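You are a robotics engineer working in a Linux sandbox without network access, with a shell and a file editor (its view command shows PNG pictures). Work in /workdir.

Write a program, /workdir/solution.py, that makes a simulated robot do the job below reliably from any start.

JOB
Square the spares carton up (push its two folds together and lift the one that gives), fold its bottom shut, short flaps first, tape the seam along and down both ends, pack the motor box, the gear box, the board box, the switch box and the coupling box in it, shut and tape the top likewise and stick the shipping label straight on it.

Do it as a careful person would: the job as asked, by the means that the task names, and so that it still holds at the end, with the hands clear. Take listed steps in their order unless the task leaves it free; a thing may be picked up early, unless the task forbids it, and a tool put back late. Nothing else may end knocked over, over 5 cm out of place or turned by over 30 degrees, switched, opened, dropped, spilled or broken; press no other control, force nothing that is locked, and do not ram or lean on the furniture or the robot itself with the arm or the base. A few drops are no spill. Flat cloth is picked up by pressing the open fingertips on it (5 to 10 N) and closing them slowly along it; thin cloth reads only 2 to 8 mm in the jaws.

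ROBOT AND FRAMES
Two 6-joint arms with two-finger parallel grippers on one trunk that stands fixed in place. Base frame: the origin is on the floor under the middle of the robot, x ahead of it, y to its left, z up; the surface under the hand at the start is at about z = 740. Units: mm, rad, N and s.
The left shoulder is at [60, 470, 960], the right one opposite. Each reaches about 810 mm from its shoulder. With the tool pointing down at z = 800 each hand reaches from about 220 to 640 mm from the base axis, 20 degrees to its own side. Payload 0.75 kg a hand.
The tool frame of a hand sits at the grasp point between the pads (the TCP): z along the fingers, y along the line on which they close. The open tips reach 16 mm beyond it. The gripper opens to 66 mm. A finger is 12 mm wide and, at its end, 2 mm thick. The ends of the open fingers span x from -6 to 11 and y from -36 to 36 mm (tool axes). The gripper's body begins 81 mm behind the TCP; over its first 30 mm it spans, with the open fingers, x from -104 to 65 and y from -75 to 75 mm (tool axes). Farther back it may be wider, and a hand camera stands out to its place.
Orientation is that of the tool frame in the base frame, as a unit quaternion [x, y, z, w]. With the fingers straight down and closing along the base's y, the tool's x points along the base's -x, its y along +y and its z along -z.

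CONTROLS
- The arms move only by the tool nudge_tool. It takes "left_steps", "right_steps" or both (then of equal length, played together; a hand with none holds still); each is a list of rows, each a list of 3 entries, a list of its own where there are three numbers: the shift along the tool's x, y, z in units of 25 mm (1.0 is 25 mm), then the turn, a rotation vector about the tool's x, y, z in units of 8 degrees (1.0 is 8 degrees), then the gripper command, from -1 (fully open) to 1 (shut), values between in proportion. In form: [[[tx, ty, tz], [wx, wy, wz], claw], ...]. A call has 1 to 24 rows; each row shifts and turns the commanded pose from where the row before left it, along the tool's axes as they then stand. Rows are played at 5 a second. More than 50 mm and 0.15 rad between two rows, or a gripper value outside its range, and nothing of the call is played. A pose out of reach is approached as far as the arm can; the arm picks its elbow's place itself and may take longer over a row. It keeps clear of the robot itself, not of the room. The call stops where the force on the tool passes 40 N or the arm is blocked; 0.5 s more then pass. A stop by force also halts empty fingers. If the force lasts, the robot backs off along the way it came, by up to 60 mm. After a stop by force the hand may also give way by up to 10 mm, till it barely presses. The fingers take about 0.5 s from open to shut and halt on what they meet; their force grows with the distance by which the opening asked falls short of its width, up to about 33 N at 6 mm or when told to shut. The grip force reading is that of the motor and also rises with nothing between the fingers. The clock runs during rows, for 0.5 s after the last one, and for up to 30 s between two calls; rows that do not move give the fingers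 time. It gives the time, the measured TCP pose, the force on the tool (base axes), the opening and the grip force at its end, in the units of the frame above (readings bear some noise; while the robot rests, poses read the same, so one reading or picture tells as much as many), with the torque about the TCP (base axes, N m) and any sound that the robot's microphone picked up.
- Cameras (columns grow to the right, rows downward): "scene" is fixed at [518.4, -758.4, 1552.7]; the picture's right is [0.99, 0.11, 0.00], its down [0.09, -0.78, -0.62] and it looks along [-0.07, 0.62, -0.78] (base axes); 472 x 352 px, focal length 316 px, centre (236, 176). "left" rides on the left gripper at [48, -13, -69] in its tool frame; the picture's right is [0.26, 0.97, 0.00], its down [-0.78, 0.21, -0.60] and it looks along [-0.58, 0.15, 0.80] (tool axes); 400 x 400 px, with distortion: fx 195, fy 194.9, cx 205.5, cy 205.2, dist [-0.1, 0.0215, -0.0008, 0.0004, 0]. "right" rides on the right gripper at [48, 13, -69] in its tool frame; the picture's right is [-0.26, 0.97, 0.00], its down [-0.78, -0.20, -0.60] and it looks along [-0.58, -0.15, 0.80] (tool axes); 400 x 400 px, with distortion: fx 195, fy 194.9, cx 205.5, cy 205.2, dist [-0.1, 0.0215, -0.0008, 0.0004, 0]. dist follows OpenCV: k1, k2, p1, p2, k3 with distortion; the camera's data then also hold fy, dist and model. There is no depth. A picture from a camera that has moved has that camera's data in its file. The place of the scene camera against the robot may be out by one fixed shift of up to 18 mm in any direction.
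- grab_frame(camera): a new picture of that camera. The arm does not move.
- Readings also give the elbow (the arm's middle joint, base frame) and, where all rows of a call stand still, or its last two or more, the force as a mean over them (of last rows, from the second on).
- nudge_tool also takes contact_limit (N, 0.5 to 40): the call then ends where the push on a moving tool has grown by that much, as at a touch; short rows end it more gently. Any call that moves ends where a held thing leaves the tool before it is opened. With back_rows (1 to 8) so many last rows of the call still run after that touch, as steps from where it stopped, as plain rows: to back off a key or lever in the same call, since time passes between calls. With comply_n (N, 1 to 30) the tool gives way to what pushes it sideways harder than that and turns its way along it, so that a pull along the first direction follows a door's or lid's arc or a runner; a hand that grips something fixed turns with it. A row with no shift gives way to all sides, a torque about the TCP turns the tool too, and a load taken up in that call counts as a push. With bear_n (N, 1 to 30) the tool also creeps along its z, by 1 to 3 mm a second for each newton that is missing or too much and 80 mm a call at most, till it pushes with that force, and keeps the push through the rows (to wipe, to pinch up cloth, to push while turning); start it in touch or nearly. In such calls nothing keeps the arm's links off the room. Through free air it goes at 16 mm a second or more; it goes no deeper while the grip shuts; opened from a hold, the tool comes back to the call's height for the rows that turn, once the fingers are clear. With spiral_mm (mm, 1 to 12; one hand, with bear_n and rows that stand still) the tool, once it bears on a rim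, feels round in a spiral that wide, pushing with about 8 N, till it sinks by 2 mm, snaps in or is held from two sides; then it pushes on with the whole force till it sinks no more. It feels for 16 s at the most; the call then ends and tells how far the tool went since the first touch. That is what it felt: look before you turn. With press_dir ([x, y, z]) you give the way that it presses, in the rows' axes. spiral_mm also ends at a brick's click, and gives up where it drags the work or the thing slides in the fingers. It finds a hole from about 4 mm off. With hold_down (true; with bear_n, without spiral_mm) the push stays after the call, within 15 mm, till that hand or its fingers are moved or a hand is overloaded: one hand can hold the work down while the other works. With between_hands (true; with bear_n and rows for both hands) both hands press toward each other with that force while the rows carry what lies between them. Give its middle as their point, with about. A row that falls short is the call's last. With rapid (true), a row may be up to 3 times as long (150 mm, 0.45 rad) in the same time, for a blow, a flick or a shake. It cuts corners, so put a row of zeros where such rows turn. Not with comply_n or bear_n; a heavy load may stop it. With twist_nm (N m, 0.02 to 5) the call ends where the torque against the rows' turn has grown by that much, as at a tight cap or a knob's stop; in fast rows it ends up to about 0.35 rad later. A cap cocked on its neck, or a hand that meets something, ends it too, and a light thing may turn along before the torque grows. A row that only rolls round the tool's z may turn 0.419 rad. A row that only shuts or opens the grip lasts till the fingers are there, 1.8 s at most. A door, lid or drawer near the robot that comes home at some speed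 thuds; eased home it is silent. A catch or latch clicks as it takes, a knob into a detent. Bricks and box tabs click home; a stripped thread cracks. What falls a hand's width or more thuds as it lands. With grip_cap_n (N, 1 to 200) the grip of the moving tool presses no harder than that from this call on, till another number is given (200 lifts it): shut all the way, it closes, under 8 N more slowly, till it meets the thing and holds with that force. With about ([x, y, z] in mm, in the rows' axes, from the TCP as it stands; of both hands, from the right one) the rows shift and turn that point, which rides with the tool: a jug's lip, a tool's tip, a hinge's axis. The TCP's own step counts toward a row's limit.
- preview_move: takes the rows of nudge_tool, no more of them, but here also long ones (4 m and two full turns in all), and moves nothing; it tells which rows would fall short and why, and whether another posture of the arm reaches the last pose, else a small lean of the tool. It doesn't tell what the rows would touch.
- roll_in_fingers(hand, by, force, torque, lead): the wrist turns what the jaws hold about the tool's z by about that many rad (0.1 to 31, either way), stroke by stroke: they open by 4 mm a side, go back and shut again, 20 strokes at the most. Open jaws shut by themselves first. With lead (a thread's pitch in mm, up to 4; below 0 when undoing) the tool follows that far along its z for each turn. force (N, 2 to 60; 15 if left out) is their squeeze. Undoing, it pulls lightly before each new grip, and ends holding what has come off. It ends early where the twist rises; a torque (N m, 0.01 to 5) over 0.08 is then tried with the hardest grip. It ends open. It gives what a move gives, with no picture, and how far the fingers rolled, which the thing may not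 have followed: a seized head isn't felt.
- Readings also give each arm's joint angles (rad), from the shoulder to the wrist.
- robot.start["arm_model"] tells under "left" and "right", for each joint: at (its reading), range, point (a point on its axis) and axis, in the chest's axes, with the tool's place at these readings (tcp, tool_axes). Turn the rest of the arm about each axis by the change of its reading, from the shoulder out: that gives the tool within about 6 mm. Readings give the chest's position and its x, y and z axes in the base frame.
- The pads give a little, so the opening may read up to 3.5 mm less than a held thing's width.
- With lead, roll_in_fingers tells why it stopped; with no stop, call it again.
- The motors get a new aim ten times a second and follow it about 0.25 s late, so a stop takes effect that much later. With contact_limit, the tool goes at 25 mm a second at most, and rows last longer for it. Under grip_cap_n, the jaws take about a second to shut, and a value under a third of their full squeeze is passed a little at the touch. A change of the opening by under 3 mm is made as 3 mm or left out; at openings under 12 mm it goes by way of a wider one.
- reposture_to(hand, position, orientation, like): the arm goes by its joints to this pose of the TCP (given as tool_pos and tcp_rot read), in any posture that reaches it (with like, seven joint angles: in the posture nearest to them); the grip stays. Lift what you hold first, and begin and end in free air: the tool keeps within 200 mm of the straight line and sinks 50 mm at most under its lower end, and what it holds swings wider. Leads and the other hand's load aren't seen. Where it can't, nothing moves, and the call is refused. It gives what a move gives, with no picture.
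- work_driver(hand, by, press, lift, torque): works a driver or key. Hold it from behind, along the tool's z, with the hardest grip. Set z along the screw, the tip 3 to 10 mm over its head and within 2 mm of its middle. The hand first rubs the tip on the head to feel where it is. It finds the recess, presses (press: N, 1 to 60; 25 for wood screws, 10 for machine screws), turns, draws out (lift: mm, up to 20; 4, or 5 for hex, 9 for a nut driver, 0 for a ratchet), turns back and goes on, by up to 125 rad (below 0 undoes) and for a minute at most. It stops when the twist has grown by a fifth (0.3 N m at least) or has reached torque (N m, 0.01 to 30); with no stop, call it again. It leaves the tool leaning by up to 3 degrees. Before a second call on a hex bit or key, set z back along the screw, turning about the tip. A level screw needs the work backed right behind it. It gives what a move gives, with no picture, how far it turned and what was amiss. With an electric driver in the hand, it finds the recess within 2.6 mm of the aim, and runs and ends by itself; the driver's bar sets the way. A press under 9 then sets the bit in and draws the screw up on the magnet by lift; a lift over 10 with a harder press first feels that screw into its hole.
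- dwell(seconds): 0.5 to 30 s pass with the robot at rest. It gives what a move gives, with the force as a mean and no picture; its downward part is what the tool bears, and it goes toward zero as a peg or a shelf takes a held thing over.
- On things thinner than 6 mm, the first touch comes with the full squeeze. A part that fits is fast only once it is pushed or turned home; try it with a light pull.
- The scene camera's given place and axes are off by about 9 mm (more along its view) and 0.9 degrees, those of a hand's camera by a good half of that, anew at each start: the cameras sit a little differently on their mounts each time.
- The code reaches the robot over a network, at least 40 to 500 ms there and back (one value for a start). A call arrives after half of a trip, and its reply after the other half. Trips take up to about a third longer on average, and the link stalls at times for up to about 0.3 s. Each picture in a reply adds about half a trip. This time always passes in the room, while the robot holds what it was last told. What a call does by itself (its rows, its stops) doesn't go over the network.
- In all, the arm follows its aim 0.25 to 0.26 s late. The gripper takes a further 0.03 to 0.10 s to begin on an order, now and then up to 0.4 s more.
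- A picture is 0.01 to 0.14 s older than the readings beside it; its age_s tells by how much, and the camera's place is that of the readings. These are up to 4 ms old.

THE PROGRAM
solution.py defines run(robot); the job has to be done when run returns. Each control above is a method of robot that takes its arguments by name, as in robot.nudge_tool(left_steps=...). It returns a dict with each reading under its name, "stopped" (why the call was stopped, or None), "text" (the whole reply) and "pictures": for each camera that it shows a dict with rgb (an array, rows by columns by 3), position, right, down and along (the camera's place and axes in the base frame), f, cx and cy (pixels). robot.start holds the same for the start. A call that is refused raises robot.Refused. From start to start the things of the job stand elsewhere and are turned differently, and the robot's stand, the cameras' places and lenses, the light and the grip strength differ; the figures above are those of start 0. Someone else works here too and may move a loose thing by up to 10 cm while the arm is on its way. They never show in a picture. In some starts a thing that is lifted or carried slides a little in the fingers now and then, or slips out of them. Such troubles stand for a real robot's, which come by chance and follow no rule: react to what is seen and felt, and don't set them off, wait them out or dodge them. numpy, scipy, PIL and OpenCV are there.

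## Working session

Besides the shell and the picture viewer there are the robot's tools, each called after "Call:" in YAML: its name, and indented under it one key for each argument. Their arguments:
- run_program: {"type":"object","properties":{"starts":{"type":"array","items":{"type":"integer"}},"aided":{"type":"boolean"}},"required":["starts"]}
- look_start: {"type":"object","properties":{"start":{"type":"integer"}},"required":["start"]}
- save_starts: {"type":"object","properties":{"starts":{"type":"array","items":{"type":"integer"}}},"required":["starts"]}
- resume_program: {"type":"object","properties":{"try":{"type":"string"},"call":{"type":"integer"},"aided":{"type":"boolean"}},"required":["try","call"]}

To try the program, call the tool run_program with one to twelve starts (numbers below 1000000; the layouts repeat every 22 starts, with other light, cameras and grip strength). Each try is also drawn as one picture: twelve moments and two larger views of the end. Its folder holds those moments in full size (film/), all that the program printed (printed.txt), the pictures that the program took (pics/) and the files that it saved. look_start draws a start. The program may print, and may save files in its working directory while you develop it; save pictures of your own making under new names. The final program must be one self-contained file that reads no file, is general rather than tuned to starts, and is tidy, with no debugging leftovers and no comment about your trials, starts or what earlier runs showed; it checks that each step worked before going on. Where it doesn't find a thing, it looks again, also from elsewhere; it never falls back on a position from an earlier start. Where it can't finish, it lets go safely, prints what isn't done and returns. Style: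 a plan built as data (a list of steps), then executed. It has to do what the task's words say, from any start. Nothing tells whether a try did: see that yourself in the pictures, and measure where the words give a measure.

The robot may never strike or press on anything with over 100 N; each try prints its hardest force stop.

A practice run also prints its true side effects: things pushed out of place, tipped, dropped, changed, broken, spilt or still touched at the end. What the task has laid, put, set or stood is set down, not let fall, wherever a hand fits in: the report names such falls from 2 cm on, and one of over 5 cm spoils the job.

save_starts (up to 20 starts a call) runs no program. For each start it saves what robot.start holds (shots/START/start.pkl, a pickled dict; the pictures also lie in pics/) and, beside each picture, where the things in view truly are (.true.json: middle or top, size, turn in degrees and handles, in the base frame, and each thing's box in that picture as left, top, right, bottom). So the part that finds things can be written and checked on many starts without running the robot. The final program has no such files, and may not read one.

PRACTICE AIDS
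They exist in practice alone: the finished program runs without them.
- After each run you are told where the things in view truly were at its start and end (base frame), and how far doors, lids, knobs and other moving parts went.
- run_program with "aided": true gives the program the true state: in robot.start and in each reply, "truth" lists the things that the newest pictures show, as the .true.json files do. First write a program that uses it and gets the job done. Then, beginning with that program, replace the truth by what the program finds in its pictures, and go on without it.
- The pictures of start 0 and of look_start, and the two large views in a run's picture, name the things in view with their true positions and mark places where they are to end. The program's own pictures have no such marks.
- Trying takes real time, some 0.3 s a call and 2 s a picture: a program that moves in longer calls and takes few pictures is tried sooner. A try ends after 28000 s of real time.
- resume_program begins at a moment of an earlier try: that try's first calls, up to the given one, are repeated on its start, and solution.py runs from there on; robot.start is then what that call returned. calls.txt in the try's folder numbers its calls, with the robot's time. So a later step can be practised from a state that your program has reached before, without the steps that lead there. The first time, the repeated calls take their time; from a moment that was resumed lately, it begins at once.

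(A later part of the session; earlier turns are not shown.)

```bash
cd /workdir; cat src/k_closing.py src/z_plan.py; cat dev/x14.py; cat dev/hook.py
```

```text
# -------------------------------------------------- steps: folding the flaps

FLARE = -8.0


def see_standing(bench, free_hands=HANDS, doubt=(8, 8, 4), views=()):
    """Find the standing carton anew; gives by how much it is off where it was thought to be."""
    before = bench.carton
    skews = not before.shut_below and max(before.upper[2:]) <= 0
    bench.see_carton(lambda v: replace(before, centre=vec(*v[:2], before.centre[2]),
                                       axes=yawed(v[2]), opening=v[3] if skews else 90.0),
                     (*before.centre[:2], before.yaw, before.opening), (*doubt, 12 if skews else 0.1),
                     free_hands, views)
    return np.abs(corners(bench.carton.blocks()) - corners(before.blocks())).max()


def flared(carton, angle=FLARE):
    return carton.folded(front=angle, back=angle)


def front_flap_grip(carton, gap=SHUT):
    return carton.pinch('front', carton.upper[2], -30, -20, gap)


def flaring_ways(carton, site):
    """Each hand's waypoints to pinch a long flap, lift the carton onto the site and bend the flap."""
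    placed = Carton.standing(*site, shut_below=carton.shut_below).opened(carton.opening)
    stages = [replace(tube, centre=tube.centre + UP * 9) for tube in (carton, placed)]
    stages += [flared(placed, angle) for angle in (0, -13, -26, FLARE)]
    return {hand: [drawn_back(grip(carton), 70, OPEN), grip(carton, OPEN)] + list(map(grip, stages))
            for hand, grip in zip(HANDS, (back_flap_grip, front_flap_grip))}


def right_flap_way(carton):
    """The right hand pinches its short flap, squares the tube by it and folds the flap half way.

    An open tube is worked well past square first, so that its creases give and it stays square.
    """
    def grip(opening, angle=0, gap=SHUT):
        return carton.opened(opening).pinch('right', angle, -50, 35, gap, 80)

    square = 90 if carton.shut_below else 91
    openings = [] if carton.shut_below else [*np.linspace(carton.opening, 132, 7)[1:], 118, 104, square]
    first = grip(carton.opening, 0, OPEN)
    return ([drawn_back(first, 60, OPEN), first] + [grip(opening) for opening in openings]
            + [pushing(grip(square, angle), -UP * force)
               for angle, force in ((0, 7), (10, 9), (24, 9), (39, 9), (54, 7))])


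def right_stroke_way(carton):
    """The outer fingertip strokes the flap down.

    In the open tube it creases the flap so far that it stays down, and comes out again.
    Over the contents it goes on to hold the flap.
    """
    stations = [(58, -61, 35, 53, 12, 69), (70, -62, 35, 46, 22, 70), (84, -60, 35, 34, 32, 68)]
    if carton.shut_below:
        stations += [(94, -48, 30, 14, 34, 66), (96, -25, 20, -12, 28, 62), (95, -5, 12, -35, 12, 50)]
    else:
        stations += [(angle, -58, 36, tilt, 34, radius) for angle, tilt, radius in (
            (100, 20, 64), (120, 12, 56), (138, 11, 50), (110, 11, 52), (80, 11, 58))]
    return [carton.stroke('right', *station) for station in stations]


def right_flap_hold(carton):
    """The right hand's waypoints to keep its flap down from outside, clear of the back flap."""
    point = carton.stroke('right', 95, 36, 0, -46, SHUT, 34)
    return [shifted(point[:3], UP * 45), point, pushing(point, -UP * 7)]


def bracing_way(carton):
    """The right hand astride the front flap's end, one fingertip on its flap, one on the wall."""
    axes = carton.pinch('front', -20, 0, -57)[1]
    inner = -np.sign(axes[:, 1] @ carton.axes[:, 1])
    wide, narrow = (carton.press('right', 98, 51, 32, axes, gap, inner * gap / 2) for gap in (60, 37))
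    return [shifted(wide[:3], carton.axes @ vec(-40, 10, 75)), shifted(wide[:3], UP * 25),
            pushing(wide, -UP * 6), pushing(narrow, -UP * 6)]


def straddle(carton, short, roll=0.0, gap=OPEN):
    """The left hand astride the back flap's end, its inner fingertip on the left flap."""
    axes = carton.pinch('back', roll, 0, 50 - roll / 10)[1]
    inner = np.sign(axes[:, 1] @ carton.axes[:, 1])
    radius = np.interp(short, (15, 75, 104), (73, 55, 36))
    along = np.interp(short, (45, 88), (-48, -34))
    return carton.press('left', short, along, radius, axes, gap, inner * gap / 2)


def left_flap_way(carton):
    way = [straddle(carton, short) for short in (-18, 0, 15, 30, 45, 60, 75, 88)]
    return [shifted(way[0], carton.axes @ vec(15, 0, 60))] + way


def back_flap_way(carton):
    """The outer finger folds the back flap, while the inner one keeps the left flap under it.

    At the end it slides to and fro along the flap, so that friction cannot keep it off its place.
    """
    def harder(point, forward, down):
        return pushing(point, point[3] + carton.axes @ vec(0, forward, -down))

    way = [harder(straddle(carton, 100, roll, gap), forward, down)
           for roll, gap, forward, down in ((0, 66, 0, 2), (25, 62, 2, 3), (45, 52, 6, 5),
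                                            (49, 39, 8, 6))]
    return way + [harder(carton.stroke('back', angle, along, 45, tilt, gap, radius), forward, down)
                  for angle, along, tilt, gap, radius, forward, down in (
                      (64, 86, 44, 35, 41, 5, 5), (69, 86, 20, 54, 42, 4, 3),
                      (80, 84, 4, 62, 44, 2.5, 2), (90, 80, -6, 54, 48, 2.5, 1),
                      (90, 52, -10, 12, 56, 0.5, 1), (90, 88, -10, 12, 56, 0, 1),
                      (90, 66, -10, 12, 56, 0, 1))]


def back_flap_hold(carton):
    return pushing(carton.stroke('back', 90, 70, 45, -12, SHUT, 56), -UP * 13)


def front_flap_way(carton):
    """The right hand's fingertip folds the front flap."""
    axes = carton.pinch('front', -30, 0, -25)[1]
    way = [carton.press('front', angle, -20, np.interp(angle, (15, 90), (74, 62)), axes)
           for angle in (-30, -12, 0, 15, 30, 45, 60, 75, 90)]
    return [shifted(way[0], UP * 70)] + way


def seam_hold(carton):
    """The left hand's waypoints from holding the back flap to holding both across the seam."""
    def astride(tilt, force):
        return pushing(carton.stroke('back', 90, 70, 50, tilt, 60, 56), -UP * force)
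    return [astride(-12, 10), astride(0, 15)]


def left_closing_way(carton):
    """All that the left hand does, without leaving the carton, till the seam is taped."""
    hold, square = back_flap_grip(carton, OPEN), carton.opened(90)
    return ([drawn_back(hold, 70, OPEN), hold] + left_flap_way(square) + back_flap_way(square)
            + seam_hold(square) + edge_hold(square))


def right_closing_way(carton):
    square = carton.opened(90)
    return right_flap_way(carton) + right_stroke_way(square) + right_flap_hold(square)


def flare_long_flaps(bench):
    """Bend the long flaps outward, so that the short ones pass freely between them."""
    see_standing(bench)
    for hand, way in flaring_ways(bench.carton, bench.site).items():
        bench.make_way(hand, way)
        bench.enter(hand, way)
    if see_standing(bench, ()) > 20:
        raise Failed('the carton has been moved')
    ways = flaring_ways(bench.carton, bench.site)
    for hand, way in ways.items():
        pinch_flap(bench, hand, way[1])
    bench.together({hand: way[2:] for hand, way in ways.items()}, 7, 0.06)
    bench.put_carton(flared(Carton.standing(*bench.site, shut_below=bench.carton.shut_below))
                     .opened(bench.carton.opening))
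    for hand in HANDS[::-1]:
        let_go(bench, hand, OPEN, 80)
    see_standing(bench)
    square = bench.carton.opened(90)
    if norm((vec(*square.centre[:2], square.yaw) - bench.site) * (1, 1, 3)) > 26:
        raise Failed('the carton does not stand on its site')


def fold_right_flap(bench):
    """The left hand holds the carton by its back flap while the right one folds the right flap."""
    see_standing(bench)
    bench.make_way('left', left_closing_way(bench.carton))
    bench.enter('left', left_closing_way(bench.carton))
    bench.enter('right', right_closing_way(bench.carton))
    if see_standing(bench, ()) > 20:
        raise Failed('the carton has been moved')
    hold, way = back_flap_grip(bench.carton, OPEN), right_flap_way(bench.carton)
    pinch_flap(bench, 'left', hold)
    bench.move('left', [pushing(back_flap_grip(bench.carton), -UP * 6)], 8)
    pinch_flap(bench, 'right', way[1])
    bench.move('right', way[2:-4], 12, 0.07)
    bench.move('right', way[-4:], 7, 0.07)
    bench.put_carton(bench.carton.opened(90).folded(right=90))
    bench.move('right', right_stroke_way(bench.carton), 7, 0.07)
    if bench.carton.shut_below:
        bench.move('right', right_flap_hold(bench.carton)[1:], 10)
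    else:
        bench.shift('right', UP * 90, 20)
        grip = front_flap_grip(bench.carton, OPEN)
        bench.enter('right', [drawn_back(grip, 60, OPEN), grip])
        pinch_flap(bench, 'right', grip)
        bench.move('right', [pushing(front_flap_grip(bench.carton), -UP * 8)], 8)


def let_go(bench, hand, gap, distance):
    here = bench.arms[hand].pose
    bench.move(hand, [drawn_back(here, 0, gap)] * 2 + [drawn_back(here, distance, gap)], 20)


def fold_left_flap(bench):
    let_go(bench, 'left', 44, 75)
    see_standing(bench, ())
    way = left_flap_way(bench.carton)
    bench.move('left', way[:2], 25)
    bench.move('left', way[2:], 7)
    bench.put_carton(bench.carton.opened(90).folded(left=90))


def fold_back_flap(bench):
    carton = bench.carton
    if not carton.shut_below:
        let_go(bench, 'right', OPEN, 60)
        way = bracing_way(carton)
        bench.enter('right', way)
        bench.move('right', way[1:], 12)
    bench.move('left', back_flap_way(carton) + [back_flap_hold(carton)], 7, 0.06)
    bench.put_carton(carton.folded(back=90))
    if carton.shut_below:
        bench.shift('right', carton.axes @ vec(-25, 0, 30), 10)
        bench.shift('right', carton.axes @ vec(-15, 0, 80), 25)
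    else:
        bench.move('right', bracing_way(carton)[-2::-1], 15)
    see_standing(bench, ())


def fold_front_flap(bench):
    way = front_flap_way(bench.carton)
    bench.enter('right', way)
    bench.move('right', way[1:2], 20)
    bench.move('right', way[2:], 8)
    bench.put_carton(bench.carton.folded(front=90))
    bench.move('left', seam_hold(bench.carton), 7, 0.06)
    bench.shift('right', UP * 20, 8)
    bench.shift('right', UP * 70)
    see_standing(bench, ())


# ---------------------------------------------------------------- the plan

def back_off(bench):
    """Let go of everything and take both hands out of the way."""
    for hand, arm in bench.arms.items():
        try:
            if len(arm.held) and bench.gap(hand) > 5:
                continue
            arm.hold(NOTHING)
            if bench.room(hand, arm.aim, OPEN) < 25:
                here = bench.pose(hand)
                bench.move(hand, [drawn_back(here, 0, max(arm.gap, 30))] * 2
                           + [shifted(drawn_back(here, 70, max(arm.gap, 30)), UP * 30)], 15)
            bench.rest(hand)
        except Failed as trouble:
            print(f'the {hand} hand could not back off: {trouble}')


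@dataclass
class Step:
    purpose: str
    action: callable
    arguments: tuple = ()
    tries: int = 3


PLAN = [
    Step('calibrate the arms and cameras', calibrate),
    Step('find the things on the table', survey),
    *[Step('clear the boxes off the work place', park_box, tries=6)] * len(BOXES),
    Step('choose a site for the open tube', choose_site, (False,), tries=1),
    Step('square the carton and stand it up', erect_carton, tries=6),
    Step('spread the long flaps', flare_long_flaps),
    *[Step('fold the bottom shut', fold, tries=1)
      for fold in (fold_right_flap, fold_left_flap, fold_back_flap, fold_front_flap)],
    Step('take the tape gun', take_gun),
    *[Step('tape the bottom', part, tries=1) for part in (tape_far_end, tape_seam, tape_near_end)],
    Step('put the tape gun back', return_gun),
    Step('choose a site for packing', choose_site, (True,), tries=1),
    Step('turn the carton over', turn_carton_over),
    Step('spread the long flaps', flare_long_flaps),
    *[Step(f'pack the {name}', pack_box, (name,), tries=6) for name in BOXES],
    *[Step('fold the top shut', fold, tries=1)
      for fold in (fold_right_flap, fold_left_flap, fold_back_flap, fold_front_flap)],
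    Step('take the tape gun', take_gun),
    *[Step('tape the top', part, tries=1) for part in (tape_far_end, tape_seam, tape_near_end)],
    Step('put the tape gun back', return_gun),
    Step('lay the label on', lay_label),
    Step('press the label down', press_label, tries=2),
]


def perform(bench, step):
    for _ in range(step.tries):
        try:
            step.action(bench, *step.arguments)
            return True
        except Failed as trouble:
            print(f'trouble in "{step.purpose}": {trouble}')
            back_off(bench)
    return False


def run(robot):
    bench = Bench(robot)
    for index, step in enumerate(PLAN):
        if not perform(bench, step):
            print('not done:', '; '.join(dict.fromkeys(left.purpose for left in PLAN[index:])))
            return
    print('done')
_perform1=perform
def perform(bench,step):
    n=bench.heard.count('rip');ok=_perform1(bench,step)
    if step.action.__name__.startswith('tape'): log('   RIPS',bench.heard.count('rip')-n,'aside',bench.gun_aside,'grip',bench.gun_grip)
    if not ok or step.action.__name__ not in('park_box','choose_site','pack_box'): snap(bench)
    if step.action.__name__ in('pack_box','park_box'): log('   boxes',_truth(bench.robot.last,' box'))
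    if ok and step.action is return_gun:
        try:
            c=bench.carton;bench.peek(c.at(100,0,0),150,'left',c.axes[:,0]);log('   TAPEPIC',_N[0]);bench.rest('left');mark(bench)
        except Failed as e: log('no tape pic',e)
    return ok
_sl=see_laid_label
def see_laid_label(b):
    g=b.label;_sl(b);t=_TRUTH.get('shipping label');t and log(f'  #{_N[0]} label',g,'->',b.label,'truth',t['centre'],t['yaw']+90,t['foot_top_z'])
_lay=plan_label
def plan_label(b,P,m):
    p=_lay(b,P,m)
    if b is _B[0]: log('   plan_label',m,p and p[:2])
    return p
def _open(bench):
    x=bench.robot.grab_frame(camera='scene');T={t['name']:t.get('now') for t in x['truth']}
    for k,f in(('left wall',lambda a:a),('right wall',lambda a:a),('back wall',lambda a:180-a)):
        if T.get('spares carton '+k) is not None: return f(T['spares carton '+k])
def trial(bench):
    slide_carton(bench)
    for hand, way in squaring_ways(bench.carton).items():
        bench.make_way(hand, way);bench.enter(hand, way)
    V=dict(A=(18,86,-1,0),B=(6,86,-1,0),C=(6,76,-1,0),D=(6,86,2.5,0),E=(6,96,-1,0),F=(6,76,2.5,3))
    names=list(V);names=names[START%6:]+names[:START%6]
    for name in names:
        if see_lying(bench,())>25: raise Failed('moved')
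        f0,dip,la,ra=V[name];carton=bench.carton;left,yaw=carton.axes[:,0],carton.yaw;origin=vec(*lying_place(carton)[:2],TABLE);n=len(_LOG)
        def stop(clear,above,force):
            axes=axes_zy(heading(yaw+180,50),left);point=origin+left*(LENGTH/2+BOARD+clear)+UP*above
            return point-axes[:,2]*TIP,axes,SHUT,-left*force-UP*min(force,3)*(la<0)
        def lift(opening,clear,above,force):
            axes=axes_zy(heading(yaw+180,dip),left);fold=LENGTH/2+3+WIDTH*cos(opening)
            point=origin-left*(fold+clear)+UP*(max(WIDTH*sin(opening)-4,3)+above+ra)
            return point-axes[:,2]*TIP,axes,SHUT,left*force
        W={'left':[stop(14,12,0),stop(11,la,0),stop(2,la,.5),stop(0,la,f0/2),stop(0,la,f0/2),stop(0,la,6),stop(0,la,7.5),stop(0,la,9),stop(0,la,3),stop(0,la,3)],
           'right':[lift(2,14,12,0),lift(2,12,0,0),lift(2,2,0,0),lift(2,0,0,f0),lift(8,0,0,f0),lift(8,0,0,12),lift(8,0,0,15),lift(8,0,0,18),lift(8,0,0,6),lift(2,0,0,6)]}
        go=lambda s,k:bench.together({h:w[s] for h,w in W.items()},k);out=[]
        go(np.s_[:1],15);go(np.s_[1:5],4);out.append(_open(bench))
        for i in((5,6,7) if f0<18 else(7,)): go(np.s_[i:i+1],4);out.append(_open(bench))
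        lags=[bench.lag(h).round() for h in HANDS];go(np.s_[8:],8);go(np.s_[2::-1],8);del _LOG[n:];log('TRIAL',name,out,_open(bench),*lags)
    for h in HANDS: bench.shift(h,UP*60)
def experiment(start):
    i=[s.action for s in PLAN].index(erect_carton);PLAN.insert(i,Step('trial',trial,tries=2))
SNAP|={'flare_long_flaps','fold_left_flap'}
# ---- development hook: logs to log.txt
import sys as _sys,pickle as _pickle,traceback as _tb,time as _time,json as _json,builtins as _bi
_LOG=[];_N=[0];_B=[None];SNAP=set();START=-1;_TRUTH={};_RD={};_CMD={'left':[],'right':[]};_MOVES=[]
np.set_printoptions(precision=1,suppress=True,linewidth=200)
def log(*a): _LOG.append(' '.join(str(x) for x in a))
def print(*a): log('PRINT',*a);_bi.print(*[str(x)[:150] for x in a])
def _where():
    f=_sys._getframe(2);out=[]
    while f:
        n=f.f_code.co_name
        if n in('perform','run'): break
        if n not in('call','play','together','move','shift','_call','_look','<listcomp>','_see','inner','_tog'): out.append(f'{n}:{f.f_lineno}')
        f=f.f_back
    return out
def _short(n): return n.replace('spares carton','').replace(' bottom flap','B').replace(' top flap','T').replace(' wall','W').strip()
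def _truth(reply,what='spares'):
    T=reply.get('truth') or []
    _TRUTH.update({t['name']:t for t in T});out=[]
    for t in sorted(T,key=lambda t:t['name']):
        if what in t['name'] and 'inside' not in t['name']:
            if 'now' in t:
                if abs(t['now'])>1.5: out.append(f"{_short(t['name'])} {t['now']:.0f}")
            else: out.append(f"{_short(t['name'])} {[round(c) for c in t.get('centre',t.get('top',[]))]} y{t.get('yaw')} t{t.get('tilt')}")
    return '; '.join(out)
class _Proxy:
    def __init__(s,r): s.r=r;s.start=r.start;s.Refused=r.Refused
    def __getattr__(s,n):
        def inner(**k):
            x=getattr(s.r,n)(**k);_N[0]+=1;s.last=x
            _RD[_N[0]]={**{a:b for a,b in x.items() if a not in('pictures','arm_model')},'pictures':{c:{**p,'rgb':cv2.imencode('.png',p['rgb'])[1]} for c,p in (x.get('pictures') or {}).items()}}
            for l in x['text'].split('\n'):
                if 'heard' in l: log('   >>',l[:150],'t',x['time'])
            return x
        return inner
def _i(v): return '('+','.join(f'{x:.0f}'.replace('-0','0') for x in v)+')'
def _est(s,h):
    a=s.arms[h];p,ax=a.pose;J=np.column_stack([joint_torques(h,a.aim,[(p+ax@a.contact,e,6)]) for e in np.eye(3)]);W=1/vec(.3,.8,1.5,.2,.2,.1)
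    return a.force+np.linalg.lstsq(J*W[:,None],STIFFNESS*(a.aim-a.bias-s.posture(h))*W,rcond=None)[0]
_order0=Arm.order
def _order(s,q,o): c=_order0(s,q,o);_CMD[s.hand].append(c.copy());return c
Arm.order=_order
_call0=Rig.call
def _call(s,control,hands,**k):
    w=_where();rec={h:dict(n=_N[0]+1,hand=h,control=control,where=w[:3],cmds=_CMD[h][:],before=joints(s.reading,h),offset=s.calibration.offset[h],**copy.deepcopy({a:b for a,b in s.arms[h].__dict__.items() if a not in('held','hand')})) for h in hands}
    for h in hands: _CMD[h].clear()
    try: _call0(s,control,hands,**k)
    except Failed as e:
        log(f'#{_N[0]} STOP {w[:3]} {str(e)[:80]}',*[vec(*s.reading[h+'_contact_force']) for h in hands]);raise
    for h in hands: _MOVES.append(dict(rec[h],after=joints(s.reading,h),felt=s.reading[h+'_contact_force']))
    if not w[0].startswith(('travel','reposture')):
        log(f"#{_N[0]} t{s.reading['time']:.0f} {' '.join(w[:2] if w[0][:4] in('grip','sett','pinc') else w[:1])}",*[f"| {h[0]} lag{_i(s.lag(h))} r{np.degrees(norm(spin_of(s.pose(h)[1].T@s.arms[h].pose[1]))):.0f} g{s.gap(h):.1f} F{_i(s.arms[h].force)} est{_i(_est(s,h))} rd{norm(s.reading[h+'_contact_force']):.0f}" for h in hands])
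        if any(x.split(':')[0] in SNAP for x in w): snap(s)
Rig.call=_call
SPLIT={};CAM={}
_tog0=Rig.together
def _tog(s,paths,*a,**k):
    n=next((SPLIT[x.split(':')[0]] for x in _where() if x.split(':')[0] in SPLIT),0);L=len(next(iter(paths.values())))
    if not n: return _tog0(s,paths,*a,**k)
    for i in range(0,L,n):
        _tog0(s,{h:list(w)[i:i+n] for h,w in paths.items()},*a,**k);snap(s)
        for h in paths:
            if h in CAM: s.robot.grab_frame(camera=CAM[h])
Rig.together=_tog
def snap(s,what='spares',camera='scene'):
    x=s.robot.grab_frame(camera=camera);log(f'    snap {_N[0]}:',_truth(x,what))
_look0=Rig.look
def _look(s,camera,*a):
    v=_look0(s,camera,*a);_truth(s.robot.last);return v
Rig.look=_look
_see0=Bench.see_carton
def _see(s,make,guess,spread,*a,**k):
    try: v=_see0(s,make,guess,spread,*a,**k)
    except Failed: log(f'  #{_N[0]} see FAILED guess',vec(*guess),'| truth',_truth(s.robot.last));raise
    c=s.carton;m,o=c.wall('front')[:2];log(f'  #{_N[0]} see',vec(*guess),'->',v,'front',m+o*2,'| truth',_truth(s.robot.last));return v
Bench.see_carton=_see
_perform0=perform
def perform(bench,step):
    _B[0]=bench;t=_time.process_time();log(f"== {step.purpose} {step.arguments} call {_N[0]} t{bench.reading['time']:.0f}")
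    ok=_perform0(bench,step);log(f'   cpu {_time.process_time()-t:.0f} site',bench.site)
    mark(bench);return ok
def mark(bench):
    log('MARK',_N[0]);state={k:v for k,v in bench.__dict__.items() if k not in('robot','reading','arms','calibration','carton')}
    state.update(arms={h:a.__dict__ for h,a in bench.arms.items()},calibration=bench.calibration.__dict__,carton=bench.carton and bench.carton.__dict__,truth=dict(_TRUTH))
    _pickle.dump(state,open(f'state{_N[0]:04d}.pkl','wb'))
_run0=run
def experiment(start): pass
def run(robot):
    global START
    p=vec(*robot.start['pictures']['scene']['position']) if 'scene' in (robot.start.get('pictures') or {}) else vec(0,0,0)
    START=next((int(s) for s,q in STARTS.items() if norm(p-q)<.01),-1);log('START',START);experiment(START)
    try:
        if RESUME:
            import base64,zlib
            _N[0],state=RESUME[0],_pickle.loads(zlib.decompress(base64.b64decode(RESUME[1])));init0=Bench.__init__
            def init(b,r):
                Rig0=Calibration.__init__;Calibration.__init__=lambda *a:None;init0(b,r);Calibration.__init__=Rig0;state.pop('truth',None)
                b.calibration.__dict__.update(state.pop('calibration'))
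                for h,a in state.pop('arms').items(): b.arms[h].__dict__.update(a)
                c=state.pop('carton');b.carton=c and Carton(**c);b.__dict__.update(state);log('resumed; lags',[b.lag(h) for h in HANDS])
            Bench.__init__=init
        _run0(_Proxy(robot))
    except Exception: log(_tb.format_exc());_bi.print(_tb.format_exc()[-600:])
    finally:
        open('log.txt','w').write('\n'.join(_LOG)+'\n');_pickle.dump(_RD,open('readings.pkl','wb'));_pickle.dump(_MOVES,open('moves.pkl','wb'))
```

```bash
cd /workdir; grep -h TRIAL runs/103_start*/log.txt | sort -k2,2 | cut -c1-120
```

```text
TRIAL A [2.0, 2.0] 2.0 [ 0.  2. -0.] [-5. -0.  0.]
TRIAL A [2.0, 2.0] 2.0 [0. 1. 0.] [-3. -0. -2.]
TRIAL A [2.0, 2.0] 2.0 [4. 2. 2.] [-3.  1. -3.]
TRIAL A [2.0, 2.0] 2.0 [5. 2. 2.] [2. 3. 3.]
TRIAL A [2.0, 2.0] 2.0 [5. 4. 2.] [-3.  4. -1.]
TRIAL A [2.0, 2.0] 2.0 [5. 5. 1.] [3. 5. 0.]
TRIAL A [2.0, 2.0] 2.0 [6. 2. 2.] [-1.  3. -2.]
TRIAL A [2.0, 2.0] 2.0 [9. 7. 5.] [ 2.  9. -4.]
TRIAL A [2.4, 7.8] 2.0 [-1.  0.  0.] [-2.  1.  1.]
TRIAL A [7.6, 7.7] 2.0 [ 1.  2. -2.] [-6.  5. -1.]
TRIAL A [8.400000000000006, 8.5] 2.0 [-1.  1. -1.] [-3. -2.  3.]
TRIAL B [2.0, 2.0, 2.0, 2.0] 2.0 [ 1.  1. -0.] [-2.  1.  1.]
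TRIAL B [2.0, 2.0, 2.0, 2.0] 2.0 [2. 2. 0.] [-4.  1.  2.]
TRIAL B [2.0, 2.0, 2.0, 2.0] 2.0 [5. 1. 2.] [-2. -0.  1.]
TRIAL B [2.0, 2.0, 2.0, 2.0] 2.0 [5. 2. 0.] [-3. -0. -1.]
TRIAL B [2.0, 2.0, 2.0, 2.0] 2.0 [5. 2. 1.] [2. 3. 3.]
TRIAL B [2.0, 2.0, 2.0, 2.0] 2.0 [5. 3. 2.] [-2.  2. -0.]
TRIAL B [2.0, 2.0, 2.0, 2.0] 2.0 [5. 4. 2.] [1. 6. 1.]
TRIAL B [2.0, 2.0, 2.0, 2.0] 2.0 [6. 3. 1.] [-1.  2.  0.]
TRIAL B [2.0, 2.0, 2.0, 2.0] 2.0 [8. 4. 4.] [ 1.  7. -0.]
TRIAL B [2.0, 2.0, 8.0, 8.1] 2.0 [ 2.  1. -2.] [-6.  5.  0.]
TRIAL B [2.0, 2.0, 8.599999999999994, 8.900000000000006] 2.0 [-2.  1. -2.] [-4. -2.  5.]
TRIAL C [2.0, 2.0, 2.0, 2.0] 2.0 [ 1.  2. -2.] [-2.  5. -1.]
TRIAL C [2.0, 2.0, 2.0, 2.0] 2.0 [10.  5.  4.] [ 2.  7. -1.]
TRIAL C [2.0, 2.0, 2.0, 2.0] 2.0 [3. 3. 0.] [-1. -1. -0.]
TRIAL C [2.0, 2.0, 2.0, 2.0] 2.0 [3. 3. 0.] [-2. -1.  1.]
TRIAL C [2.0, 2.0, 2.0, 2.0] 2.0 [5. 3. 2.] [-0.  1.  0.]
TRIAL C [2.0, 2.0, 2.0, 2.0] 2.0 [5. 4. 2.] [ 1.  0. -0.]
TRIAL C [2.0, 2.0, 2.0, 2.0] 2.0 [5. 4. 2.] [4. 2. 2.]
TRIAL C [2.0, 2.0, 2.0, 2.0] 2.0 [6. 4. 1.] [-0. -1. -0.]
TRIAL C [2.0, 2.0, 2.0, 2.0] 2.0 [7. 3. 2.] [5. 2. 3.]
TRIAL C [2.0, 2.0, 2.0, 8.2] 2.0 [ 4.  3. -1.] [-1.  1.  1.]
TRIAL C [2.0, 2.0, 8.5, 8.599999999999994] 2.0 [-2. -0. -2.] [-2. -5.  3.]
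TRIAL D [2.0, 2.0, 2.0, 2.0] 2.0 [  0. -11.  12.] [-16.  72.  -4.]
TRIAL D [2.0, 2.0, 2.0, 2.0] 2.0 [ -2. -11.   9.] [-14.  52.  -3.]
TRIAL D [2.0, 2.0, 2.0, 2.0] 2.0 [ 5.  3. -1.] [2. 4. 3.]
TRIAL D [2.0, 2.0, 2.0, 2.0] 2.0 [1. 1. 2.] [1. 2. 2.]
TRIAL D [2.0, 2.0, 2.0, 2.0] 2.0 [6. 6. 1.] [3. 8. 0.]
TRIAL D [2.0, 2.0, 2.0, 2.1] 2.0 [2. 1. 2.] [-3. -1.  0.]
TRIAL D [2.0, 2.5, 8.5, 8.7] 2.0 [1. 2. 1.] [4. 3. 2.]
TRIAL D [2.0, 7.5, 7.8, 7.9] 2.0 [ 2. -0.  1.] [-1.  0.  1.]
TRIAL D [2.0, 7.8, 7.9, 7.9] 2.0 [3. 2. 0.] [-0.  1.  0.]
TRIAL D [2.0, 7.8, 7.9, 8.2] 2.0 [ 1.  1. -1.] [-3.  1.  2.]
TRIAL D [2.0, 8.3, 8.3, 8.5] 2.0 [3. 1. 0.] [-1.  0.  1.]
TRIAL E [2.0, 2.0, 2.0, 2.0] 2.0 [ 3.  3. -0.] [-5.  4.  1.]
TRIAL E [2.0, 2.0, 2.0, 2.0] 2.0 [-0.  0. -2.] [-7.  7.  0.]
TRIAL E [2.0, 2.0, 2.0, 2.0] 2.0 [2. 2. 0.] [-5.  3.  3.]
TRIAL E [2.0, 2.0, 2.0, 2.0] 2.0 [3. 1. 2.] [-3.  5.  1.]
TRIAL E [2.0, 2.0, 2.0, 2.0] 2.0 [6. 2. 2.] [-1.  5.  3.]
TRIAL E [2.0, 2.0, 2.0, 2.0] 2.0 [6. 3. 1.] [0. 5. 2.]
TRIAL E [2.0, 2.0, 2.0, 2.0] 2.0 [9. 5. 4.] [ 0. 10.  2.]
TRIAL E [2.0, 2.0, 2.0, 7.8] 2.0 [6. 3. 1.] [-4.  3.  1.]
TRIAL E [2.0, 2.0, 7.8, 7.8] 2.0 [3. 1. 1.] [-6.  2. -1.]
TRIAL E [2.0, 2.0, 8.3, 8.5] 2.0 [4. 3. 2.] [-5.  2.  0.]
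TRIAL E [2.0, 2.0, 8.4, 8.7] 2.0 [-3.  0. -1.] [-5.  1.  4.]
TRIAL F [2.0, 2.0, 2.0, 2.0] 2.0 [ -1. -11.  12.] [-12.  66.  -4.]
TRIAL F [2.0, 2.0, 2.0, 2.0] 2.0 [ -3. -11.   9.] [-9. 54. -5.]
TRIAL F [2.0, 2.0, 2.0, 2.0] 2.0 [ 1. -0.  2.] [-0. -1. -1.]
TRIAL F [2.0, 2.0, 2.0, 2.0] 2.0 [ 5.  3. -1.] [2. 4. 2.]
TRIAL F [2.0, 2.0, 2.0, 2.0] 2.0 [ 7.  4. -2.] [0. 3. 0.]
TRIAL F [2.0, 2.0, 2.0, 2.0] 2.0 [-16. -17.   8.] [ 3. 37. -1.]
TRIAL F [2.0, 2.0, 2.0, 2.0] 2.0 [8. 6. 1.] [ 3. 10. -1.]
TRIAL F [2.0, 6.9, 7.6, 7.6] 2.0 [1. 0. 0.] [2. 2. 1.]
TRIAL F [2.0, 7.0, 7.1, 7.3] 2.0 [ 2. -0.  1.] [ 0.  0. -1.]
TRIAL F [2.0, 7.9, 8.0, 8.1] 2.0 [ 0.  1. -1.] [-2.  1.  2.]
TRIAL F [2.0, 8.1, 8.2, 8.4] 2.0 [1. 1. 1.] [4. 4. 2.]
```

```bash
cd /workdir; cat src/i_boxes.py src/n_packing.py
```

```text
# ------------------------------------------------------------ steps: boxes

# The widest side to grip and the cants to try, from the safest kind of grip to the riskiest.
GRIP_STYLES = ((53, (0,)), (53, (10, -10)), (58, (0,)), (63, (0,)))


def loosened(width):
    """The opening that lets a box go; a change by under 3 mm from it to OPEN would be left out."""
    return OPEN if width > 53 else min(width + 13, OPEN - 4)


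def size_of(box):
    return 2 * np.linalg.norm(box[1:], axis=1)


def frame_of(box):
    return box[0], box[1:].T * 2 / size_of(box)


def box_grips(size, widest):
    """Tool poses in a box's frame, with the width they grip: upright ones first."""
    leans = (0, 12, -12, 24, -24, 34, -34, 44, -44, 54, -54)
    for lean, side, sign in itertools.product(leans, (1, 0), (1, -1)):
        if size[side] < widest:
            jaws = np.eye(3)[side] * sign
            axes = axes_zy(cross(UP, jaws) * sin(lean) - UP * cos(lean), jaws)
            height = max(size[2] - 20, 5.5 + TIP * cos(lean) + 6 * abs(sin(lean)))
            yield (UP * (height - size[2] / 2), axes), size[side]


def onto(box, grip, gap, rise, cant=0.0):
    """Waypoints from above a box down to a grip on it; cant tips the jaws' line."""
    position, level = compose(frame_of(box), grip)
    axes = spin(cross(level[:, 1], UP) * np.radians(cant)) @ level
    position = position + UP * abs(cant) * 0.35 - level[:, 1] * (level[:, 1] @ axes[:, 2]) * TIP
    return [(position + UP * rise, axes, gap), (position, axes, gap)]


@dataclass
class Carry:
    """How a box is to be gripped, and where it is to be set down from how high."""
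    grip: tuple
    width: float
    cant: float
    place: np.ndarray
    rise: float


def plan_carry(bench, hand, name, places, styles=GRIP_STYLES, rise=60.0, leeway=6.0,
               touched=('table',)):
    """The easiest grip with which the box can go to the first of the places, or None."""
    box, without = bench.things[name][0], ('arm', name)
    for widest, cants in styles:
        grips = [(grip, width, cant) for grip, width in box_grips(size_of(box), widest)
                 for cant in cants
                 if bench.ease(hand, onto(box, grip, OPEN, 70, cant), ['table'], without, UPRIGHT) > 4]
        for (grip, width, cant), place in itertools.product(grips, places):
            above, down = onto(place, grip, loosened(width), rise)
            sway = cross(down[1][:, 1], UP) * 9
            way = [above, down, shifted(down, sway), shifted(down, -sway)]
            if bench.ease(hand, way, touched, without, UPRIGHT) > leeway:
                return Carry(grip, width, cant, place, rise)
    return None


def search_box(bench, name):
    """Look for a box that is not where it was, from ever more places."""
    last, views = bench.things[name][0][0], []
    for offset in (0, -170, 170, -400, 400, -650):
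        target = vec(np.clip(last[0], 380, 560), np.clip(last[1] + offset, -950, 350), TABLE)
        views += [bench.peek(target), bench.look('scene')]
        if bench.see_box(name, views, 130) or bench.see_box(name, views, 900):
            return
    raise Failed(f'the {name} is not to be seen')


def take_box(bench, hand, name, carry):
    """Look at the box from just above, grip it and lift it."""
    arm, box = bench.arms[hand], bench.things[name][0]
    way = onto(box, carry.grip, OPEN, 70, carry.cant)
    bench.make_way(hand, way)
    bench.enter(hand, way, UPRIGHT)
    if not bench.see_box(name, [bench.look(hand)], 60):
        search_box(bench, name)
        raise Failed(f'the {name} was not where it had been')
    seen = bench.things[name][0]
    seen[1:3] *= np.sign(seen[1] @ box[1])
    if np.abs(corners(seen) - corners(box)).max() > 22:
        raise Failed(f'the {name} has been moved')
    above, down = onto(seen, carry.grip, OPEN, 44, carry.cant)
    bench.move(hand, [above], 9)
    bench.settle(hand)
    bench.move(hand, [down], 11)
    if norm(bench.lag(hand)) > 8:
        raise Failed(f'the fingers did not get round the {name}')
    bench.grip(hand, SHUT)
    if abs(bench.gap(hand) + 1 - carry.width) > 4.5:
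        raise Failed(f'the fingers did not close on the {name}')
    size = size_of(seen)
    middle, axes = invert(carry.grip)
    ends = np.linspace(-1, 1, 3)[:, None] * axes[:, 0] * (size[0] - size[1]) / 2
    arm.hold(np.insert(middle + ends, 3, np.hypot(*size[1:]) / 2 + 2, axis=1))
    bench.shift(hand, UP * 75, 15)


def check_held(bench, hand, name, carry):
    if abs(bench.gap(hand) + 1 - carry.width) > 5:
        raise Slipped(f'the {name} is gone from the fingers')


def bring_box(bench, hand, name, carry):
    way = onto(carry.place, carry.grip, SHUT, carry.rise)
    bench.make_way(hand, way)
    bench.enter(hand, way, UPRIGHT)
    bench.settle(hand)
    check_held(bench, hand, name, carry)


def set_box_down(bench, hand, name, carry):
    above, down = onto(carry.place, carry.grip, SHUT, carry.rise)
    bench.move(hand, [shifted(down, UP * 16)], 16)
    check_held(bench, hand, name, carry)
    bench.move(hand, [shifted(down, UP * -2.5)], 5)
    bench.grip(hand, loosened(carry.width))
    bench.arms[hand].hold(NOTHING)
    bench.shift(hand, UP * 30, 10)
    bench.shift(hand, UP * (carry.rise - 28), 25)


def carry_box(bench, hand, name, carry, stages=(bring_box, set_box_down)):
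    """Take a box through the stages. If it falls, find it again; if a stage fails, put it back."""
    take_box(bench, hand, name, carry)
    origin, bench.things[name] = bench.things[name][0], []
    try:
        for stage in stages:
            stage(bench, hand, name, carry)
        bench.things[name] = [carry.place]
    except Slipped:
        bench.things[name] = [box_block(size_of(origin), *bench.pose(hand)[0][:2], 0)]
        back_off(bench)
        search_box(bench, name)
        raise
    except Failed:
        try:
            if len(bench.arms[hand].held):
                bench.shift(hand, UP * max(0, carry.place[0, 2] + carry.rise - bench.pose(hand)[0][2]))
                for stage in (bring_box, set_box_down):
                    stage(bench, hand, name, replace(carry, place=origin, rise=70.0))
        finally:
            bench.things[name] = [origin]
        raise


def free_spots(bench, name, room):
    """Bare cells, 15 mm apart, where a box has room."""
    free = (bench.depth > 55) & (smooth(bench.clear.astype(np.float32), 60) > 0.9)
    free &= ~cells_near(bench.loose([name]), room) & ~cells_near(bench.things['gun'], 88)
    return GRID[::3, ::3][free[::3, ::3]]


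def parking_places(bench, name):
    """Places beyond the tape gun, nearest to the right arm first."""
    size, shoulder = size_of(bench.things[name][0]), SHOULDER['right'][:2]
    spots = [spot for spot in free_spots(bench, name, 62) if spot[1] < bench.gun[1]]
    spots.sort(key=lambda spot: norm(spot - shoulder))
    return [box_block(size, *spot, bearing(spot - shoulder) + more)
            for spot in spots[:40] for more in (0, 180, 90, 270)]


def relay_places(bench, name):
    """Places between the arms, from which the right hand can take the box on."""
    size = size_of(bench.things[name][0])
    spots = sorted(free_spots(bench, name, 68), key=lambda spot: norm(spot - (300, 0)))
    return [box_block(size, *spot, bearing(spot - SHOULDER['right'][:2]) + more)
            for spot in spots[:30] for more in (0, 180)]


def parked(bench, name):
    return bench.things[name][0][0][1] < bench.gun[1] - 40


def park_box(bench):
    """Move one more box beyond the tape gun, by way of the left hand if need be."""
    names = sorted((name for name in BOXES if not parked(bench, name)),
                   key=lambda name: norm(bench.things[name][0][0] - SHOULDER['right']))
    for style, hand, name in itertools.product(GRIP_STYLES, HANDS[::-1], names):
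        places = (parking_places if hand == 'right' else relay_places)(bench, name)
        carry = plan_carry(bench, hand, name, places, [style])
        if carry:
            carry_box(bench, hand, name, carry)
            if hand == 'left':
                bench.rest(hand)
                carry = plan_carry(bench, 'right', name, parking_places(bench, name))
                if not carry:
                    raise Failed(f'the right hand cannot take the {name} on')
                carry_box(bench, 'right', name, carry)
            return
    if names:
        raise Failed('out of reach: ' + ', '.join(names))


# ----------------------------------------------------------- steps: packing

STACK_PLACES, PACKING_HEIGHT = (48.0, -48.0), 215.0


def lower_stack(bench, name):
    """The stack to put a box on, so that both stay as low as can be when all are in."""
    waiting = [name] + [other for other in BOXES if other in bench.things and other != name]
    heights = vec(*(size_of(bench.things[other][0])[2] for other in waiting))
    return min(itertools.product((0, 1), repeat=len(waiting)), key=lambda stacks: round(max(
        bench.stacks[stack] + heights[np.equal(stacks, stack)].sum() for stack in (0, 1))))[0]


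def stack_places(carton, size, stack, height):
    """A box on a stack of that height, turned in each of four ways."""
    return [box_block(size, *carton.at(STACK_PLACES[stack], 0, 0)[:2], carton.yaw + more,
                      TABLE + 2 * BOARD + height) for more in (0, 180, 90, 270)]


def enter_carton(bench, hand, name, carry):
    """Line the hand up with the opening, which is barely wider, and go in between the flaps."""
    before = bench.carton
    see_standing(bench, (), views=[bench.look(hand, 2)])
    turned = bench.carton.axes @ before.axes.T
    carry.place = np.vstack([bench.carton.centre + turned @ (carry.place[0] - before.centre),
                             carry.place[1:] @ turned.T])
    above, down = onto(carry.place, carry.grip, SHUT, carry.rise)
    rim = bench.carton.at(0, 0, FLAP)[2] - down[0][2]
    bench.move(hand, [above, shifted(down, UP * (rim - 48))], 18)
    bench.settle(hand)
    bench.move(hand, [shifted(down, UP * (rim - 94))], 7)
    if bench.lag(hand)[2] > 8:
        bench.move(hand, [above], 18)
        raise Failed('the hand caught on a flap')


def pack_box(bench, name):
    stack, size = lower_stack(bench, name), size_of(bench.things[name][0])
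    places = stack_places(bench.carton, size, stack, bench.stacks[stack])
    carry = plan_carry(bench, 'right', name, places, GRIP_STYLES,
                       PACKING_HEIGHT - bench.stacks[stack], 3, ('table', 'carton'))
    if not carry:
        raise Failed(f'no grip takes the {name} into the carton')
    carry_box(bench, 'right', name, carry, (bring_box, enter_carton, set_box_down))
    bench.stacks[stack] += size[2]
    del bench.things[name]
```

```bash
cd /workdir; cat src/h_prepare.py; sed -n '/^def search/,$p' src/c_vision.py
```

```text
# ------------------------------------------------------ steps: preparation

def varied_postures(bench, hand, target, count):
    """Postures that all show the target to the hand's camera, yet differ in every joint."""
    toward, choices = bearing(SHOULDER[hand] - target), []
    for attempt in range(3000):
        if len(choices) > 80:
            break
        yaw, dip, distance, roll = bench.random.uniform((-75, 35, 290, -2.2),
                                                        (75, 80, 480 + attempt / 10, 2.2))
        point = looking(hand, target + heading(toward + yaw, -dip) * distance, target, roll)
        path, slack = bench.path_through(hand, [point], [bench.random.random() < 0.4])
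        if slack > 30 and bench.room(hand, path, OPEN).min() > 35:
            choices.append(path[0])
    if not choices:
        raise Failed(f'the {hand} camera cannot get near the carton')
    chosen = [bench.arms[hand].aim]
    for _ in range(count):
        def merit(q):
            differences = np.abs(np.array(chosen) - q) * vec(2, 1, 1, 1, 1.5, 0.8)
            novelty = np.linalg.norm(differences[1:], axis=1).min(initial=1.8)
            return novelty - 0.5 * np.abs(q - chosen[-1]).max()
        chosen.append(max(choices, key=merit))
    return chosen[1:]


def calibrate(bench):
    """Learn the errors of the joints and cameras from several views of the flat carton."""
    for hand in HANDS:
        bench.rest(hand)
    try:
        flat = find_flat_carton([bench.look('scene')])
    except Failed:
        flat = find_flat_carton([bench.peek(vec(450, -330, TABLE), 350), bench.look('scene')])
        bench.rest('right')
    bench.put_carton(Carton.lying(*flat, FLAT_OPENING))
    views = []
    for hand in HANDS:
        for q in varied_postures(bench, hand, bench.carton.centre, 5):
            bench.travel(hand, q, OPEN)
            views.append(bench.look(hand))
        bench.rest(hand)
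    views.append(bench.look('scene'))
    if norm((find_flat_carton(views[-1:]) - flat) * (1, 1, 3)) > 8:
        raise Failed('the carton was moved meanwhile')
    calibration = copy.copy(bench.calibration)
    flat = calibration.solve(views, flat)
    for hand, arm in bench.arms.items():
        arm.aim = arm.aim + calibration.offset[hand] - bench.calibration.offset[hand]
    bench.calibration = calibration
    bench.put_carton(Carton.lying(*flat, FLAT_OPENING))


def survey(bench):
    """Find the table's edges, the tape gun, the label and the boxes."""
    y, views = bench.carton.centre[1], [bench.look('scene')]
    targets = {'right': [(450, y - 560), (520, y - 250)], 'left': [(560, y + 250), (480, 170)]}
    for spread in (0, 90):
        for hand, places in targets.items():
            for place in places:
                target = vec(*(place + bench.random.uniform(-spread, spread, 2)), TABLE)
                views.append(bench.peek(target, hand=hand))
            bench.rest(hand)
        missing = take_stock(bench, views)
        if not missing:
            del bench.things['unseen']
            return
    raise Failed('not found: ' + ', '.join(missing))


def take_stock(bench, views):
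    """Enter what the views show into the bench; gives the names of what they do not show."""
    for name in ('gun', 'feeder', *BOXES):
        bench.things.pop(name, None)
    bare = top_view(views, 'table', 0)
    bench.depth = table_depth(bare)
    bench.things['leaflet'] = find_leaflet(views, bare, bench.depth)
    gun = find_gun(views, bench.depth > 0)
    if gun is not None:
        bench.put_gun(gun)
        bench.gun_home = gun
    label = find_label(views, (bench.depth > 10) & ~cells_near(bench.loose(), 0))
    if label is not None:
        bench.put_label(label)
    for name in BOXES:
        bench.see_box(name, views, 0)
    bench.clear = (bench.depth > 0) & ((smooth(bare, 30) > 0.5) | cells_near(bench.loose(), 45))
    return [name for name in ('gun', 'feeder', *BOXES) if name not in bench.things]
def search(shape, guess, spread, sights, rounds=12, crowd=48):
    """Values near guess at which shape(values) covers most of the thing and least else."""
    random = np.random.default_rng(0)
    mean, scatter = np.zeros(len(guess)), np.eye(len(guess))
    for _ in range(rounds):
        tries = random.multivariate_normal(mean, scatter, crowd)
        shapes = [shape(guess + z * spread) for z in tries]
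        merit = [sum(sight.cover(pieces) for sight in sights) - 2 * z @ z
                 for pieces, z in zip(shapes, tries)]
        best = tries[np.argsort(merit)[-crowd // 6:]]
        scatter = 0.3 * scatter + 0.7 * (best - mean).T @ (best - mean) / len(best)
        mean = best.mean(0)
    return guess + mean * spread


def fit(shape, guess, spread, sights, reaches=(8, 4, 3, 2)):
    """Move the silhouette of shape(values) onto the edges in the pictures."""
    guess, spread = vec(*guess), vec(*spread)
    z = np.zeros(len(guess))
    for reach in reaches:
        traces = [sight.trace(shape(guess + z * spread), reach) for sight in sights]

        def errors(at):
            points = np.vstack(shape(guess + at * spread))
            return np.concatenate([(weights @ sight.view.project(points) * normals).sum(1) - aims
                                   for sight, (weights, normals, aims, _) in zip(sights, traces)])

        for scale in (reach, reach / 2, reach / 4, reach / 5):
            error = errors(z)
            slope = np.column_stack([(errors(z + dz) - error) * 1e3
                                     for dz in np.eye(len(z)) / 1e3])
            trusted = slope.T / (1 + (error / scale) ** 2)
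            z = z - np.linalg.solve(trusted @ slope + np.eye(len(z)), trusted @ error + z)
    return Match(guess + z * spread, trusted @ slope / np.outer(spread, spread),
                 int((np.abs(errors(z)) < 1.2).sum()), sum(trace[3] for trace in traces))


def locate(shape, guess, spread, sights):
    rough = search(shape, vec(*guess), vec(*spread), sights)
    return fit(shape, rough, spread, sights)
```

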